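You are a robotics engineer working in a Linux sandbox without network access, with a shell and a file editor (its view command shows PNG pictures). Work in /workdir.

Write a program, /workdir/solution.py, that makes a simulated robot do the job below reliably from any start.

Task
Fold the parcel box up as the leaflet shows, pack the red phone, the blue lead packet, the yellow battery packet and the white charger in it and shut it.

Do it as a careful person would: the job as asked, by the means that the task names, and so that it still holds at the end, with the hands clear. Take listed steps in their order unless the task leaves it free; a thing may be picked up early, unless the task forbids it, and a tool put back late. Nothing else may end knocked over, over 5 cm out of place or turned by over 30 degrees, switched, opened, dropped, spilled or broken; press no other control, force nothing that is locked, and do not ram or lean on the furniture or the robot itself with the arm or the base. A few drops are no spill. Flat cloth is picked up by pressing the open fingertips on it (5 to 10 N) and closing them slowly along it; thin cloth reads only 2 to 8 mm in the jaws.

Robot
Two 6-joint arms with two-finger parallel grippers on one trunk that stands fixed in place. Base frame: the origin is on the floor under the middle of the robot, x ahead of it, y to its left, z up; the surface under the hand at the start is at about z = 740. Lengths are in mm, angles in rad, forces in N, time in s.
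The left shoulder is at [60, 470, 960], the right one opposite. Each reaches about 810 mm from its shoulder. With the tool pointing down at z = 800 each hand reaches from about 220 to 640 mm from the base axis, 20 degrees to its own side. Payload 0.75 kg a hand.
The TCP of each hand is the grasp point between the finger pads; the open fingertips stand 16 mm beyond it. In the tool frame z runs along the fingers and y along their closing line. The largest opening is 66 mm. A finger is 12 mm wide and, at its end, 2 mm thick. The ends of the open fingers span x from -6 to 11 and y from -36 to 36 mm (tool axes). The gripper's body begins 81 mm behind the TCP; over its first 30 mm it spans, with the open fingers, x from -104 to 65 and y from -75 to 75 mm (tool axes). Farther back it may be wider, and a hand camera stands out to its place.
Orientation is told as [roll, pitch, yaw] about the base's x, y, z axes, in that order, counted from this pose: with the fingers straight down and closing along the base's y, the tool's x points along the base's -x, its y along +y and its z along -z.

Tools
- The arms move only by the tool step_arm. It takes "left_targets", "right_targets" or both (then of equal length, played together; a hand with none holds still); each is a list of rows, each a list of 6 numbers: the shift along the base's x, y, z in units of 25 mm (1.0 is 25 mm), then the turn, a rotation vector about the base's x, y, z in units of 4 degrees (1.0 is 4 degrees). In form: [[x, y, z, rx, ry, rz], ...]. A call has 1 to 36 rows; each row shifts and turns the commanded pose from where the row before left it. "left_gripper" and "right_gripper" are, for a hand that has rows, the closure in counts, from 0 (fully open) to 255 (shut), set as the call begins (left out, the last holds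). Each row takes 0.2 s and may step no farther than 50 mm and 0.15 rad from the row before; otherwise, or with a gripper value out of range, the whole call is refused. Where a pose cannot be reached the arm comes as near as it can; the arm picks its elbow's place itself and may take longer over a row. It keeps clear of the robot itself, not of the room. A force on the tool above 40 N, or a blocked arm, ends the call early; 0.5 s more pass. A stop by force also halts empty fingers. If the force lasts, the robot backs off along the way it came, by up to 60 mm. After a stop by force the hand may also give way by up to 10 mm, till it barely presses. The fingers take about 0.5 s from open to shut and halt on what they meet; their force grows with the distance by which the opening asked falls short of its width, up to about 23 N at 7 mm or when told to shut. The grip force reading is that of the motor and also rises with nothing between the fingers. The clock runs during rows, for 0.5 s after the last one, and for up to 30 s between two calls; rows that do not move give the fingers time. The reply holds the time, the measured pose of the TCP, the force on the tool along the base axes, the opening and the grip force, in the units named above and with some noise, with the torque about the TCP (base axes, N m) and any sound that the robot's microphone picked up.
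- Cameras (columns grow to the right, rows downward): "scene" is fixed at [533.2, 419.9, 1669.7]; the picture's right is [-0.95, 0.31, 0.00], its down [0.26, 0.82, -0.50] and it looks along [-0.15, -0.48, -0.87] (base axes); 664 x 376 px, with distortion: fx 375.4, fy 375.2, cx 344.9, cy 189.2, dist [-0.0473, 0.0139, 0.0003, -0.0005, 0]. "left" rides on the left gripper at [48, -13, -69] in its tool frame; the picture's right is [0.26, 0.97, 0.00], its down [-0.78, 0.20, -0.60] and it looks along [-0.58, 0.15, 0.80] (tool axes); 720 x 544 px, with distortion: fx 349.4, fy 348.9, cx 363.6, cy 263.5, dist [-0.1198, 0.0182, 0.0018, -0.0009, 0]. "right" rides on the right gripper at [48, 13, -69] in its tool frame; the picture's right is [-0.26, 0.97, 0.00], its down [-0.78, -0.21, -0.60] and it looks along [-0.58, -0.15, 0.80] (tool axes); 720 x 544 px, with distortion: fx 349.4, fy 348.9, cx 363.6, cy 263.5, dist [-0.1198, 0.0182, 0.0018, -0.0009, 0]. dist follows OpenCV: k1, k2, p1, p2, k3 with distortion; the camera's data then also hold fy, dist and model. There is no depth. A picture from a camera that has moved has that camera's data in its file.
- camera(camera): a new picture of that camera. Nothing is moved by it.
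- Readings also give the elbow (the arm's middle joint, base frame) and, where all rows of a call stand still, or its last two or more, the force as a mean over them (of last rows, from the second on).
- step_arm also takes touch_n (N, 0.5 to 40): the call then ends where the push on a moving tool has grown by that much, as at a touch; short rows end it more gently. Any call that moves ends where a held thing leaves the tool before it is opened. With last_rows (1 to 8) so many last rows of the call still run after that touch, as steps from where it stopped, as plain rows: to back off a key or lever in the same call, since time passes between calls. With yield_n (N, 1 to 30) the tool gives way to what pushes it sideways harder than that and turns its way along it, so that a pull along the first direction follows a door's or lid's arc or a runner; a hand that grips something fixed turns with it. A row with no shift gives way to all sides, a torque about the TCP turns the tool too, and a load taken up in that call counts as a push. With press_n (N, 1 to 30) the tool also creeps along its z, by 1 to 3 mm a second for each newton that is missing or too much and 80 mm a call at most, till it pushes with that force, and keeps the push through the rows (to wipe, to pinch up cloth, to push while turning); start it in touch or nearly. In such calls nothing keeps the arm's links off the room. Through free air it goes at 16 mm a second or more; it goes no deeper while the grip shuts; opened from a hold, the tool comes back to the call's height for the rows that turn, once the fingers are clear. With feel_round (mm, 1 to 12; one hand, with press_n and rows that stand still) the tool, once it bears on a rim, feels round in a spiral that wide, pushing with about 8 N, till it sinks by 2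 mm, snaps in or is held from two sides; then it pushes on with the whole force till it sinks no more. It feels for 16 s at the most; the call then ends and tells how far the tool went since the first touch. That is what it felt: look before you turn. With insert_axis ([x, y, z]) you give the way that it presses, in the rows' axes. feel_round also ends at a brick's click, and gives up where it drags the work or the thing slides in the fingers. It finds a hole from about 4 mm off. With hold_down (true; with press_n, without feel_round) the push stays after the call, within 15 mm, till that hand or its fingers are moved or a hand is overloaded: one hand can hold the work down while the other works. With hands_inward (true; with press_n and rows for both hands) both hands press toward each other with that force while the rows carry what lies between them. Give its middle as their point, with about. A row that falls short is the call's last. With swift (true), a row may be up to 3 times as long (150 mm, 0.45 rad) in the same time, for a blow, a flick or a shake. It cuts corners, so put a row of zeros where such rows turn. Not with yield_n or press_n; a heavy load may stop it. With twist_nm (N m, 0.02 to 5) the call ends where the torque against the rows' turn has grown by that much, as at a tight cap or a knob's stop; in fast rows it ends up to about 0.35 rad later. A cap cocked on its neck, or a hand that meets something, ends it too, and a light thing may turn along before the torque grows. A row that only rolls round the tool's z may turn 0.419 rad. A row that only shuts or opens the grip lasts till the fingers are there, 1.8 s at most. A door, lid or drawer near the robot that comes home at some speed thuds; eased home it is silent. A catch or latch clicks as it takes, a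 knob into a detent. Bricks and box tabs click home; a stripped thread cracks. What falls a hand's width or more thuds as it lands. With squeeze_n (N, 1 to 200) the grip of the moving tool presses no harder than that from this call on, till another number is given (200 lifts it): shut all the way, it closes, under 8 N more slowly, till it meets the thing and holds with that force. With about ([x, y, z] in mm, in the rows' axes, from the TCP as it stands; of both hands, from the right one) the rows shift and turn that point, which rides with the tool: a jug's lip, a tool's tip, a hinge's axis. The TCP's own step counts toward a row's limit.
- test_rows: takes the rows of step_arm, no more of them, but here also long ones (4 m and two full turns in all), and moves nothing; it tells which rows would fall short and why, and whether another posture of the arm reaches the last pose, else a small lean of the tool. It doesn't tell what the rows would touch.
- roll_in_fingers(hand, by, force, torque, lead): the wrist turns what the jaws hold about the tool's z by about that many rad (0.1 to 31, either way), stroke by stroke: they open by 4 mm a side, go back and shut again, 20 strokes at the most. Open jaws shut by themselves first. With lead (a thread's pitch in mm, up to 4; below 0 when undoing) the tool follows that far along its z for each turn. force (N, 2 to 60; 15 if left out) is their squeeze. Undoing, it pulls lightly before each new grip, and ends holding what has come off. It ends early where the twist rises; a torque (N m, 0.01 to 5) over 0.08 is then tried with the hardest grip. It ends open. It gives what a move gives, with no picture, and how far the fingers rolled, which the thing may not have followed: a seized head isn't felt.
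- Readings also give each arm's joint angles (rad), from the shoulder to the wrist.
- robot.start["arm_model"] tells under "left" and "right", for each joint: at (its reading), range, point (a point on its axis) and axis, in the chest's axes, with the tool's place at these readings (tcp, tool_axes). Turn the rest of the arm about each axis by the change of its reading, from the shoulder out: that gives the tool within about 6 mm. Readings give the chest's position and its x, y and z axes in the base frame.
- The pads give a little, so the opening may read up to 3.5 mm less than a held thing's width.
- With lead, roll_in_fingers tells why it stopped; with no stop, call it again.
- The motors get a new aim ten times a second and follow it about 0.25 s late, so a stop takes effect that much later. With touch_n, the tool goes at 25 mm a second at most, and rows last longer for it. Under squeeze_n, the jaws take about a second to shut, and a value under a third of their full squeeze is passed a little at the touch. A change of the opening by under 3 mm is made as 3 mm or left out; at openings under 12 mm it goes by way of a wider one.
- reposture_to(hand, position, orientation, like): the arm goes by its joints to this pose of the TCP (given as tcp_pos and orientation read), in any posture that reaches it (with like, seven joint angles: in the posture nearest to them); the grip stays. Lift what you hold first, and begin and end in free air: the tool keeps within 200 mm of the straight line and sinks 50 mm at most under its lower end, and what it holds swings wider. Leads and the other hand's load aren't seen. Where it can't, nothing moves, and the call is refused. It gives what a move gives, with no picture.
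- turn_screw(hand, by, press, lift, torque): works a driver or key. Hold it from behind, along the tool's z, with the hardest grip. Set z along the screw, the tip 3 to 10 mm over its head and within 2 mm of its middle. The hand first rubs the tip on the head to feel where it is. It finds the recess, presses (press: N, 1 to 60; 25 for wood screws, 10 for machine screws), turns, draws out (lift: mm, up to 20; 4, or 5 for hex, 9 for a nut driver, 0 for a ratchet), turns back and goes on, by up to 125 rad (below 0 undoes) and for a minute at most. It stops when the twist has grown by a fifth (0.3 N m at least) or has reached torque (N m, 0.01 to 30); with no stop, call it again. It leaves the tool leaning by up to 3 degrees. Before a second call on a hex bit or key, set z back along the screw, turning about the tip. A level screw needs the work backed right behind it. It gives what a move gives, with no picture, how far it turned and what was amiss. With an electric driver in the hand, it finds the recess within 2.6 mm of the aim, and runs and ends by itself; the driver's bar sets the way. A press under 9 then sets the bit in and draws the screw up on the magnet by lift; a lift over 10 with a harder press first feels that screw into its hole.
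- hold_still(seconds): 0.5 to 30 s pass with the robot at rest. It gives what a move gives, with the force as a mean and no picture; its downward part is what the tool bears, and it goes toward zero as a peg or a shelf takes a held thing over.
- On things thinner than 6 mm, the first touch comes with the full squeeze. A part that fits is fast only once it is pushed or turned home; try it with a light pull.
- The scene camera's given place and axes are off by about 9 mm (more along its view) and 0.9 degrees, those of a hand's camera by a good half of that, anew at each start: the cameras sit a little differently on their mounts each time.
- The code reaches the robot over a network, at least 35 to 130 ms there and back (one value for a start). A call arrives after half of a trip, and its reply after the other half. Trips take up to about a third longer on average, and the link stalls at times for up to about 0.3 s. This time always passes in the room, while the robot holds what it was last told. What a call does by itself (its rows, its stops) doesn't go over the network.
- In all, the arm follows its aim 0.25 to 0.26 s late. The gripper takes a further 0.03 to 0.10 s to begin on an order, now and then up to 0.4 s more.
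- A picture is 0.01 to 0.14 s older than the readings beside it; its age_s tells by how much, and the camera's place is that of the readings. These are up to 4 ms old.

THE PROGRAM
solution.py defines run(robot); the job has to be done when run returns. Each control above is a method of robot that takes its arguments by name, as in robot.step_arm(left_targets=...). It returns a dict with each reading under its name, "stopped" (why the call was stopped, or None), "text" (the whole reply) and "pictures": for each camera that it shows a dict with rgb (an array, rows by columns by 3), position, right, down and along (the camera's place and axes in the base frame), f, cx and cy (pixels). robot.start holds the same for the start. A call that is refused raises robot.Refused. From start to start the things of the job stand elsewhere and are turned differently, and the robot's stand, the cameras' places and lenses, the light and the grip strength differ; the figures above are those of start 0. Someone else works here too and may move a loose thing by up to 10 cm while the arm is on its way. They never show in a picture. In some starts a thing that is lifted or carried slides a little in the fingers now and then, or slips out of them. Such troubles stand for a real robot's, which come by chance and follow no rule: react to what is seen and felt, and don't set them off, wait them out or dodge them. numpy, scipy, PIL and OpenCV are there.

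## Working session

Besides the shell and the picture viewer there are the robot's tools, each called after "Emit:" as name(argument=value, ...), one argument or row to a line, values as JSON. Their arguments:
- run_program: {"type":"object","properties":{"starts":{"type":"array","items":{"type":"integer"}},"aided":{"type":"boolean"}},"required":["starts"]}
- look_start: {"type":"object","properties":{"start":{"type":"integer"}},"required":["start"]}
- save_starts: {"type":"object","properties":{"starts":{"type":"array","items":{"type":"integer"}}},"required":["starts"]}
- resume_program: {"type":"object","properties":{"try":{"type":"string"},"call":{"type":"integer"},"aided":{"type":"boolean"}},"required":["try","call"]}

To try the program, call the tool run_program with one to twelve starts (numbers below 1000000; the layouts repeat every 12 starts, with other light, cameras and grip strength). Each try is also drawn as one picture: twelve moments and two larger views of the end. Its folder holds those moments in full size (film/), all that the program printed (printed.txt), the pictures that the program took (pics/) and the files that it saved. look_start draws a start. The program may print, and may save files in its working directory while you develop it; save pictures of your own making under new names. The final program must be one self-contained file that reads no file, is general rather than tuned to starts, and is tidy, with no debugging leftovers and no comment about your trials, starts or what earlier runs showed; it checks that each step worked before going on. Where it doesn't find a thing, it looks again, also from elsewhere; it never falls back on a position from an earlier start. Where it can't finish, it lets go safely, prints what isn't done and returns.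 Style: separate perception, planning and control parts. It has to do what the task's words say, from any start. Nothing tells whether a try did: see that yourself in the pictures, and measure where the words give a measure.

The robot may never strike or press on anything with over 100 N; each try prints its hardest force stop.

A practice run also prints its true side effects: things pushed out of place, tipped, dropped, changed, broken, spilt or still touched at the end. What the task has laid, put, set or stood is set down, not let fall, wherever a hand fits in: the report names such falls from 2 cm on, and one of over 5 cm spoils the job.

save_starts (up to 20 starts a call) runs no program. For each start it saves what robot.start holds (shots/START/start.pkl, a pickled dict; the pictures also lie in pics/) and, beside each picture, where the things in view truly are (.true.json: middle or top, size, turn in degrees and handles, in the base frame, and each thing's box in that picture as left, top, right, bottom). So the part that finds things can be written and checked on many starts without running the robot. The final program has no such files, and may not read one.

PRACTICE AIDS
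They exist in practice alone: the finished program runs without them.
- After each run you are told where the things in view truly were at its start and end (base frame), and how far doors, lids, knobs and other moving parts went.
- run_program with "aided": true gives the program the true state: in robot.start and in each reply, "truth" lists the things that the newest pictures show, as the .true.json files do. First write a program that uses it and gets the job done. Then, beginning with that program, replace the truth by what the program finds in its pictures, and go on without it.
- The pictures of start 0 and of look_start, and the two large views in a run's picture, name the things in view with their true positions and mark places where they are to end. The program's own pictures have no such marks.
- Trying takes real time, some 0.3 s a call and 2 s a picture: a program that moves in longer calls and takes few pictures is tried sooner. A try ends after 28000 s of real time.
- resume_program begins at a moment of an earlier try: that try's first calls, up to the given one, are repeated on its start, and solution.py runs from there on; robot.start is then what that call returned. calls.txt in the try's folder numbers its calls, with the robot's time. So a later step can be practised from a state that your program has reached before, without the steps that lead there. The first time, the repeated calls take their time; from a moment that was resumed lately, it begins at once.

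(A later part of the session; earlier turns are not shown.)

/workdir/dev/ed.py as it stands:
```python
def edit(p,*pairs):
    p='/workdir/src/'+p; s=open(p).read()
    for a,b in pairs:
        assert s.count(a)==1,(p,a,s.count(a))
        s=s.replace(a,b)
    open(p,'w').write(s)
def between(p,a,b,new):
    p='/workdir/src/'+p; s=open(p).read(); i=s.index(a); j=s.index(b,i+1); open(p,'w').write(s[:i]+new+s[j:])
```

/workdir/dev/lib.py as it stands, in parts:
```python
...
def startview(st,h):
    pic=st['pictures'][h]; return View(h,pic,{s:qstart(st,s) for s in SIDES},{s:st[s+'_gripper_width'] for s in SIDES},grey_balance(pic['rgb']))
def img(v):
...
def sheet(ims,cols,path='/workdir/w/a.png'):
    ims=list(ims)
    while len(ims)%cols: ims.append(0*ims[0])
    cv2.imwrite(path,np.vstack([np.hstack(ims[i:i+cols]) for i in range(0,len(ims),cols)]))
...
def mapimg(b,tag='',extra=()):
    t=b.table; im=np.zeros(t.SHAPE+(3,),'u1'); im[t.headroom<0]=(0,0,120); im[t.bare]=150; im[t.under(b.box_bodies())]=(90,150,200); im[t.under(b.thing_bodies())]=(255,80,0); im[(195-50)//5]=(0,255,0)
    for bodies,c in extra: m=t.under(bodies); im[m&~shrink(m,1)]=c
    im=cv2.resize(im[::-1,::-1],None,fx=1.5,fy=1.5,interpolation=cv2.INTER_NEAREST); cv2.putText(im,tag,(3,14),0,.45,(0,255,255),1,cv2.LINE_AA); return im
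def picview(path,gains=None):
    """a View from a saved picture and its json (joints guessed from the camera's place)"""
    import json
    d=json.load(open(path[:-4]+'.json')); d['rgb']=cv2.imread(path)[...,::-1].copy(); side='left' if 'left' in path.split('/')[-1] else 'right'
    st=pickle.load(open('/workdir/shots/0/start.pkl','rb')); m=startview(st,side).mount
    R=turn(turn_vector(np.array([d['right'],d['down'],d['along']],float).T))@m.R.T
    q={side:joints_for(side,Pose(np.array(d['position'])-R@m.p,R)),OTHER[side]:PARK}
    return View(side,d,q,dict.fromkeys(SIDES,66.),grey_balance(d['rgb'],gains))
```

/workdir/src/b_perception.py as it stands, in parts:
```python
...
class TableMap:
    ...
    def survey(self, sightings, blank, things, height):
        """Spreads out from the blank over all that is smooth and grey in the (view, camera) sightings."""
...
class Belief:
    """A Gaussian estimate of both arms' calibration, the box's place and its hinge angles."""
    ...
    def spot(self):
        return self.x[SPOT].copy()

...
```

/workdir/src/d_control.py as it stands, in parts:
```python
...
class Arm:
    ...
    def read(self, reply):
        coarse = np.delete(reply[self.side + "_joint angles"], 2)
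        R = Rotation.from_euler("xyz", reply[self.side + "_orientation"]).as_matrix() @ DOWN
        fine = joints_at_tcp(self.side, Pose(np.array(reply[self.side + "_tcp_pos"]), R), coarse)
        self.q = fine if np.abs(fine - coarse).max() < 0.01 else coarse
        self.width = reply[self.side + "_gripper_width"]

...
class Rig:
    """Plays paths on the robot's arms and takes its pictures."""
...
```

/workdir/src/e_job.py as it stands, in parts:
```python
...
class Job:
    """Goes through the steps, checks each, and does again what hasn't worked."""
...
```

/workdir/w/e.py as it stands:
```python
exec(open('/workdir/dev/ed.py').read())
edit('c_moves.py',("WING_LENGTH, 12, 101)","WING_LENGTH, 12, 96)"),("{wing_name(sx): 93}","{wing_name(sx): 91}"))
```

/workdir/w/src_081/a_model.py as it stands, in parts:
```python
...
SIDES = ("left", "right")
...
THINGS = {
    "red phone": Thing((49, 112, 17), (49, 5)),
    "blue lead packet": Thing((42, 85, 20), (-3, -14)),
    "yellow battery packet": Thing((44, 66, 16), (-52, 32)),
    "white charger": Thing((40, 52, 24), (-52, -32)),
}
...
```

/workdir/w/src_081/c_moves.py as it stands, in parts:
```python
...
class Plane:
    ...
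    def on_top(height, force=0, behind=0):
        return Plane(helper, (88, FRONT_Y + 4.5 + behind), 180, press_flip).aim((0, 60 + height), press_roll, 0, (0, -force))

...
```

```bash
cd /workdir; sed -i "s/,grey_balance(pic\['rgb'\]))/,None)/; s/,grey_balance(d\['rgb'\],gains))/,gains)/" dev/lib.py; cat > dev/resurvey2.py <<'E'
"""replays the whole survey from a run's pictures"""
exec(open('/workdir/dev/lib.py').read())
import types
ims=[]
for run in sys.argv[2:]:
    fs=[f for f in sorted(glob.glob(f'/workdir/runs/{run}/pics/*.png')) if 'scene' not in f][:9]
    rig=Rig.__new__(Rig); rig.gains={}; rig.robot=types.SimpleNamespace(start=None); todo=list(fs)
    def view(side,reply=None):
        f=todo.pop(0); assert side in f,(side,f); v=picview(f,rig.gains.get(side)); rig.gains[side]=v.gains; return v
    rig.view=view
    job=Job.__new__(Job); job.rig=rig; job.belief=b=Belief(); job.hands=types.SimpleNamespace(travel=lambda *a:None)
    t=time.process_time(); job.survey()
    print(run,b.spot.round(),*[b.things.get(n,np.zeros(1)).round() for n in THINGS],b.table.bare.sum(),*[(-np.log(rig.gains[s][[0,2]])*100).round() for s in SIDES],f't{time.process_time()-t:.0f}',flush=True)
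    ims.append(mapimg(b,run))
sheet(ims,3,sys.argv[1])
E
(OMP_NUM_THREADS=1 python dev/resurvey2.py w/a.png 081_start72 073_start24 077_start56 075_start44 073_start32 075_start47 > w/r1.txt 2>&1 &  OMP_NUM_THREADS=1 python dev/resurvey2.py w/b.png 081_start79 081_start73 081_start74 081_start75 081_start76 081_start77 > w/r2.txt 2>&1; wait); cat w/r1.txt w/r2.txt
```

```text
081_start72 [ 301. -148.  115.] [635. 122. 116.] [548. 205.  32.] [ 607. -122.  154.] [527.  49.  28.] 19722 [ 5. -7.] [ 6. -7.] t9
073_start24 [ 300. -149.  115.] [635. 119. 114.] [555. 201.  32.] [ 607. -124.  152.] [528.  47.  27.] 19846 [ 2. -4.] [ 2. -3.] t9
077_start56 [ 385. -165.  167.] [425. 101.  78.] [430. 279.  22.] [567. 118. 138.] [278. 236.  40.] 27109 [ 1. -6.] [ 1. -4.] t11
075_start44 [ 384. -163.  166.] [424. 102.  78.] [429. 279.  22.] [565. 120. 139.] [276. 236.  38.] 27029 [ 0. -2.] [ 3. -4.] t10
073_start32 [ 385. -165.  167.] [424.  98.  80.] [431. 279.  22.] [567. 119. 138.] [277. 235.  40.] 27251 [-0. -2.] [-1. -2.] t10
075_start47 [ 430. -115.  178.] [402. 222.  88.] [607. 270. 152.] [577. 163. 170.] [543. 390.  78.] 28376 [-0. -2.] [-1. -2.] t11
081_start79 [381.  -4. 188.] [288. 371.  78.] [416. 272. 144.] [571. 376.  20.] [303. 283.  53.] 30386 [ 4. -7.] [ 2. -6.] t10
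081_start73 [441. -49. 190.] [346. 243.  86.] [383. 379. 130.] [502. 248. 152.] [528. 365. 126.] 31337 [ 1. -6.] [ 3. -6.] t11
081_start74 [354. -36. 162.] [317. 238.  72.] [408. 369.  20.] [572. 294.  96.] [440. 218. 140.] 30090 [ 1. -4.] [ 2. -4.] t10
081_start75 [ 404. -123.  206.] [286. 127.  68.] [355. 234. 114.] [458. 171. 152.] [510. 290. -10.] 29680 [ 3. -6.] [ 6. -7.] t10
081_start76 [418. -30. 153.] [324. 261.   4.] [464. 349.  30.] [601. 163.  88.] [549. 335.  88.] 29330 [  7. -10.] [ 1. -8.] t10
081_start77 [ 350. -112.  190.] [320. 162.  78.] [282. 289.  46.] [460. 112.  36.] [403. 389.  96.] 28940 [ 3. -8.] [ 4. -9.] t10
```

View /workdir/w/a.png

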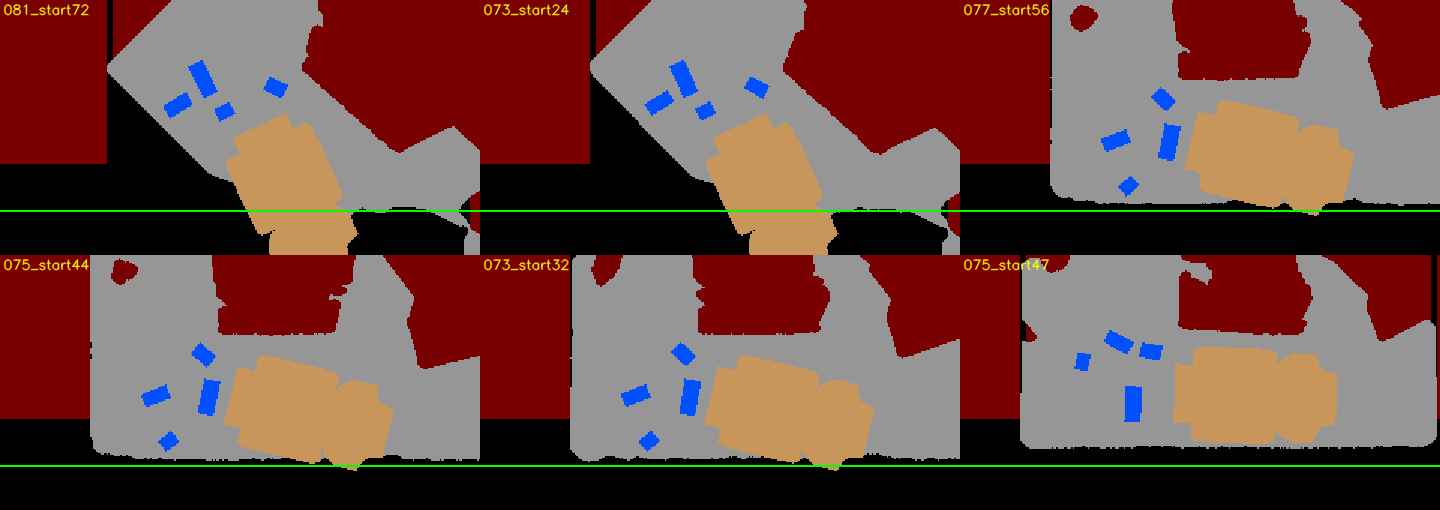

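```bash
cd /workdir; sed -n '/^def lock/,/^def [a-z_]*(/p' src/c_moves.py; diff w/src_077/c_moves.py src/c_moves.py
```

```text
def lock_front_wall(angles, hold, flip, press_roll, press_flip):
    """Pinches the double wall, and presses its tabs home with the other hand.

    Meanwhile the pinch is eased, so that it slides down and draws the inner wall along. Till the tabs click, this is
    done again with more force and from a new pinch. A last press on the top's inner edge seats them fully."""
    side, helper = OTHER[hold.side], hold.side
    plane = Plane(side, (-12, FRONT_Y), -90, flip)

    def on_top(height, force=0, behind=0):
        return Plane(helper, (88, FRONT_Y + 4.5 + behind), 180, press_flip).aim((0, 60 + height), press_roll, 0, (0, -force))

    if angles["front wall"] < 80 or angles["wall top"] + angles["inner wall"] < 130:
        yield hold
        yield from roll_over(angles, plane)
    else:
        yield Approach(side, plane.aim((-3.3, 115), 0, 0), 50)
        yield Move(side, [plane.aim((-6, 22), 0, 0)], pace=10, free=True)
    yield Move(side, [plane.aim((SKIN, 20), 0, 5, (-2, 0))], SHUT, wait=1.4)
    pinch = plane.aim((-1, 22), 0, 4, (0, -8))
    yield Move(side, [pinch], wait=0.4)
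    yield Expect({"front wall": (90, 90, 90), "wall top": (58, 58, 58), "inner wall": (-45, 121, 123)})
    yield Approach(helper, on_top(30, behind=45), OPEN)
    for force in (24, 27, 29, 30) if angles["inner wall"] > 100 else ():
        yield Expect({"inner wall": (121, 121, 121)})
        yield Move(helper, [on_top(14), on_top(8)], SHUT, free=True)
        if force > 24:
            yield Move(side, [plane.aim((SKIN, 30), 0, 7, (-2, 0))], 14, wait=0.8)
        yield Move(helper, [on_top(0), on_top(-1, 12)], pace=4)
        if force > 24:
            yield Move(side, [plane.aim((SKIN, 30), 0, 5, (-2, 0))], SHUT, wait=1)
        yield Move(helper, [on_top(-2, force)], pace=4, wait=0.4)
        for squeeze in (12, 7, 3):
            if angles["wall top"] < 80:
                yield Move(side, [pinch], SHUT, squeeze, wait=0.8)
                yield Expect({"wall top": (86, 86, 86), "inner wall": (93, 93, 93)}, CLICK)
        if angles["wall top"] > 80:
            yield Move(helper, [on_top(-3, force)], pace=4, wait=0.4)
            yield Move(side, [plane.aim((-3.3, 22), 0, 0)], 30, wait=0.4)
            yield Move(helper, [on_top(-3), on_top(5), on_top(5, 0, 4), on_top(-1, 8, 4), on_top(-2, 22, 4)], pace=4, wait=0.4)
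            yield Move(helper, [on_top(-2, 0, 4), on_top(16), on_top(30, behind=45)], pace=12, free=True)
            yield Leave(helper)
            yield Move(side, [plane.aim((-3.3, 115), 0, 0)], pace=15, free=True)
            yield Expect({"front wall": (30, 90, 94)})
            break
        yield Move(side, [pinch], SHUT, wait=0.8)
        yield Move(helper, [on_top(-3), on_top(16), on_top(30, behind=45)], pace=12, free=True)
    else:
        yield from landing(angles, hold)
        yield Move(side, [plane.aim(point, 0, 0) for point in ((10, 30), (25, 70), (25, 150))], OPEN, pace=10, free=True)
        yield Expect({"front wall": (30, 51, 94), "wall top": (10, 38, 60), "inner wall": (25, 64, 125)})
    yield Look(side, ["front wall", "wall top", "inner wall"])


def lid_point(wall, lid, radius, behind=SKIN):
270c270
<     done again with more force and from a new pinch."""
---
>     done again with more force and from a new pinch. A last press on the top's inner edge seats them fully."""
300c300
<                 yield Expect({"wall top": (84, 84, 84), "inner wall": (95, 95, 95)}, CLICK)
---
>                 yield Expect({"wall top": (86, 86, 86), "inner wall": (93, 93, 93)}, CLICK)
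304,307c304,305
<         else:
<             yield Move(side, [pinch], SHUT, wait=0.8)
<         yield Move(helper, [on_top(-3), on_top(16), on_top(30, behind=45)], pace=12, free=True)
<         if angles["wall top"] > 80:
---
>             yield Move(helper, [on_top(-3), on_top(5), on_top(5, 0, 4), on_top(-1, 8, 4), on_top(-2, 22, 4)], pace=4, wait=0.4)
>             yield Move(helper, [on_top(-2, 0, 4), on_top(16), on_top(30, behind=45)], pace=12, free=True)
311a310,311
>         yield Move(side, [pinch], SHUT, wait=0.8)
>         yield Move(helper, [on_top(-3), on_top(16), on_top(30, behind=45)], pace=12, free=True)
354c354
<     yield from overfold(angles, name, plane, WING_LENGTH, 12, 101)
---
>     yield from overfold(angles, name, plane, WING_LENGTH, 12, 96)
610c610
<     wings = [Step(f"fold in the {wing_name(sx)}", {wing_name(sx): 93}, variants(fold_wing, [sx], holds(-8 * sx), SKEWED))
---
>     wings = [Step(f"fold in the {wing_name(sx)}", {wing_name(sx): 91}, variants(fold_wing, [sx], holds(-8 * sx), SKEWED))
```

```bash
cd /workdir; for s in 73 74 75 76 77 78 79 80 81 82 83; do echo "-- $s"; awk '/^== 9 /,/^== 10 /' runs/081_start$s/log.txt | tail -7 | head -4 | cut -c1-170; done
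```

```text
-- 73
#227   r [ 89. -79.  58.] e[ 1.  1. -0.] F[ 1.  0. 28.] ff[  0.   0. -24.] w0 g20
#228   l [-15. -80.  19.] e[-0. -1. -4.] F[-9. 12. -4.] ff[0. 0. 0.] w30 g0
#229   r [ 92. -77.  59.] e[ 4. -1. -1.] F[ 3.  1. 27.] ff[  0.   0. -22.] w0 g20
#230   r [ 88. -36.  91.] e[ 0. -0. -0.] F[ -4. -10.  -3.] ff[0. 0. 0.] w0 g19
-- 74
#264   r [ 89. -80.  58.] e[ 1.  0. -0.] F[ 3. 10. 23.] ff[  0.   0. -24.] w0 g25
#265   l [-15. -81.  21.] e[-0. -2. -2.] F[-9. 11. -2.] ff[0. 0. 0.] w30 g0
#266   r [ 90. -78.  58.] e[ 2. -1. -1.] F[ 0. -1. 24.] ff[  0.   0. -22.] w0 g25
#267   r [ 85. -37.  93.] e[-3. -2.  1.] F[ -5. -12.  -1.] ff[0. 0. 0.] w0 g26
-- 75
#270   r [ 86. -80.  58.] e[-2.  1. -1.] F[-1.  1. 26.] ff[  0.   0. -27.] w0 g24
#271   l [-13. -82.  23.] e[ 2. -3. -1.] F[-4.  7. -4.] ff[0. 0. 0.] w30 g0
#272   r [ 90. -77.  57.] e[ 2. -0. -2.] F[ 1. -1. 25.] ff[  0.   0. -22.] w0 g24
#273   r [ 87. -35.  90.] e[-1.  0. -1.] F[-4. -9. -2.] ff[0. 0. 0.] w0 g25
-- 76
#245   r [ 88. -79.  58.] e[-0.  1. -0.] F[-1. -3. 26.] ff[  0.   0. -24.] w0 g17
#246   l [-16. -80.  21.] e[-1. -2. -2.] F[-11.  11.  -3.] ff[0. 0. 0.] w30 g0
#247   r [ 90. -76.  56.] e[ 2.  0. -3.] F[-0. -1. 23.] ff[  0.   0. -22.] w0 g17
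#248   r [ 87. -36.  92.] e[-1. -1.  1.] F[ -4. -12.  -2.] ff[0. 0. 0.] w0 g17
-- 77
#263   r [ 88. -77.  58.] e[ 0.  3. -1.] F[ 1.  4. 27.] ff[  0.   0. -24.] w0 g26
#264   l [-16. -79.  19.] e[-1. -1. -4.] F[-9. 12. -5.] ff[0. 0. 0.] w30 g0
#265   r [ 89. -75.  55.] e[ 1.  1. -4.] F[-2. -9. 25.] ff[  0.   0. -22.] w0 g26
#266   r [ 87. -36.  91.] e[-1. -1. -1.] F[ -4. -11.  -2.] ff[0. 0. 0.] w0 g25
-- 78
#239   r [ 88. -78.  57.] e[ 0.  2. -1.] F[-1. -2. 27.] ff[  0.   0. -24.] w0 g22
#240   l [-15. -80.  21.] e[ 0. -2. -3.] F[-12.  10.  -4.] ff[0. 0. 0.] w30 g0
#241   r [ 90. -74.  56.] e[ 2.  2. -4.] F[ 2.  2. 25.] ff[  0.   0. -22.] w0 g22
#242   r [ 88. -35.  92.] e[ 0. -0.  1.] F[ -3. -13.  -2.] ff[0. 0. 0.] w0 g23
-- 79
#216   r [ 87. -78.  58.] e[-1.  2. -0.] F[-1. -3. 28.] ff[  0.   0. -24.] w0 g18
#217   l [-15. -80.  20.] e[ 0. -2. -4.] F[-8.  9. -3.] ff[0. 0. 0.] w30 g0
#218   r [ 89. -75.  55.] e[ 1.  1. -4.] F[-0. -6. 25.] ff[  0.   0. -22.] w0 g18
#219   r [ 87. -36.  92.] e[-1. -1.  0.] F[ -3. -11.  -2.] ff[0. 0. 0.] w0 g18
-- 80
#283   r [ 88. -79.  57.] e[-0.  1. -1.] F[-2. -1. 26.] ff[  0.   0. -24.] w0 g21
#284   l [-15. -79.  20.] e[ 1. -1. -3.] F[-12.  12.  -4.] ff[0. 0. 0.] w30 g0
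#285   r [ 90. -76.  58.] e[ 2.  1. -2.] F[ 2.  1. 25.] ff[  0.   0. -22.] w0 g21
#286   r [ 88. -36.  91.] e[ 0. -1. -0.] F[ -4. -13.  -3.] ff[0. 0. 0.] w0 g21
-- 81
#213   r [ 88. -80.  58.] e[-0. -0. -0.] F[ 0.  2. 27.] ff[  0.   0. -24.] w0 g21
#214   l [-15. -79.  19.] e[ 0. -1. -4.] F[-7.  9. -4.] ff[0. 0. 0.] w30 g0
#215   r [ 90. -78.  58.] e[ 2. -2. -1.] F[ 1. -0. 25.] ff[  0.   0. -22.] w0 g21
#216   r [ 86. -37.  90.] e[-2. -2. -1.] F[ -2. -10.  -3.] ff[0. 0. 0.] w0 g21
-- 82
#240   r [ 87. -78.  58.] e[-1.  2. -0.] F[ 3.  7. 24.] ff[  0.   0. -24.] w0 g19
#241   l [-15. -81.  19.] e[ 0. -3. -4.] F[-6.  9. -3.] ff[0. 0. 0.] w30 g0
#242   r [ 90. -76.  58.] e[ 2.  0. -1.] F[ 1. -1. 26.] ff[  0.   0. -22.] w0 g18
#243   r [ 87. -36.  91.] e[-1. -1. -0.] F[ -5. -11.  -3.] ff[0. 0. 0.] w0 g18
-- 83
#253   r [ 89. -79.  57.] e[ 1.  1. -1.] F[ 2. 10. 25.] ff[  0.   0. -24.] w0 g25
#254   l [-16. -80.  20.] e[-1. -2. -3.] F[-11.  12.  -3.] ff[0. 0. 0.] w30 g0
#255   r [ 90. -77.  57.] e[ 2. -0. -2.] F[-0. -3. 24.] ff[  0.   0. -22.] w0 g25
#256   r [ 88. -38.  92.] e[-0. -3.  1.] F[ -3. -12.  -2.] ff[0. 0. 0.] w0 g25
```

```bash
cd /workdir; python - <<'E'
exec(open('/workdir/dev/ed.py').read())
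edit('c_moves.py',("on_top(5, 0, 4), on_top(-1, 8, 4), on_top(-2, 22, 4)]","on_top(5, 0, 6), on_top(-1, 8, 6), on_top(-2, 22, 6)]"),("[on_top(-2, 0, 4), on_top(16)","[on_top(-2, 0, 6), on_top(16)"))
E
python dev/build.py dev 'most=12,calls=1000'
```

```text
(no output)
```

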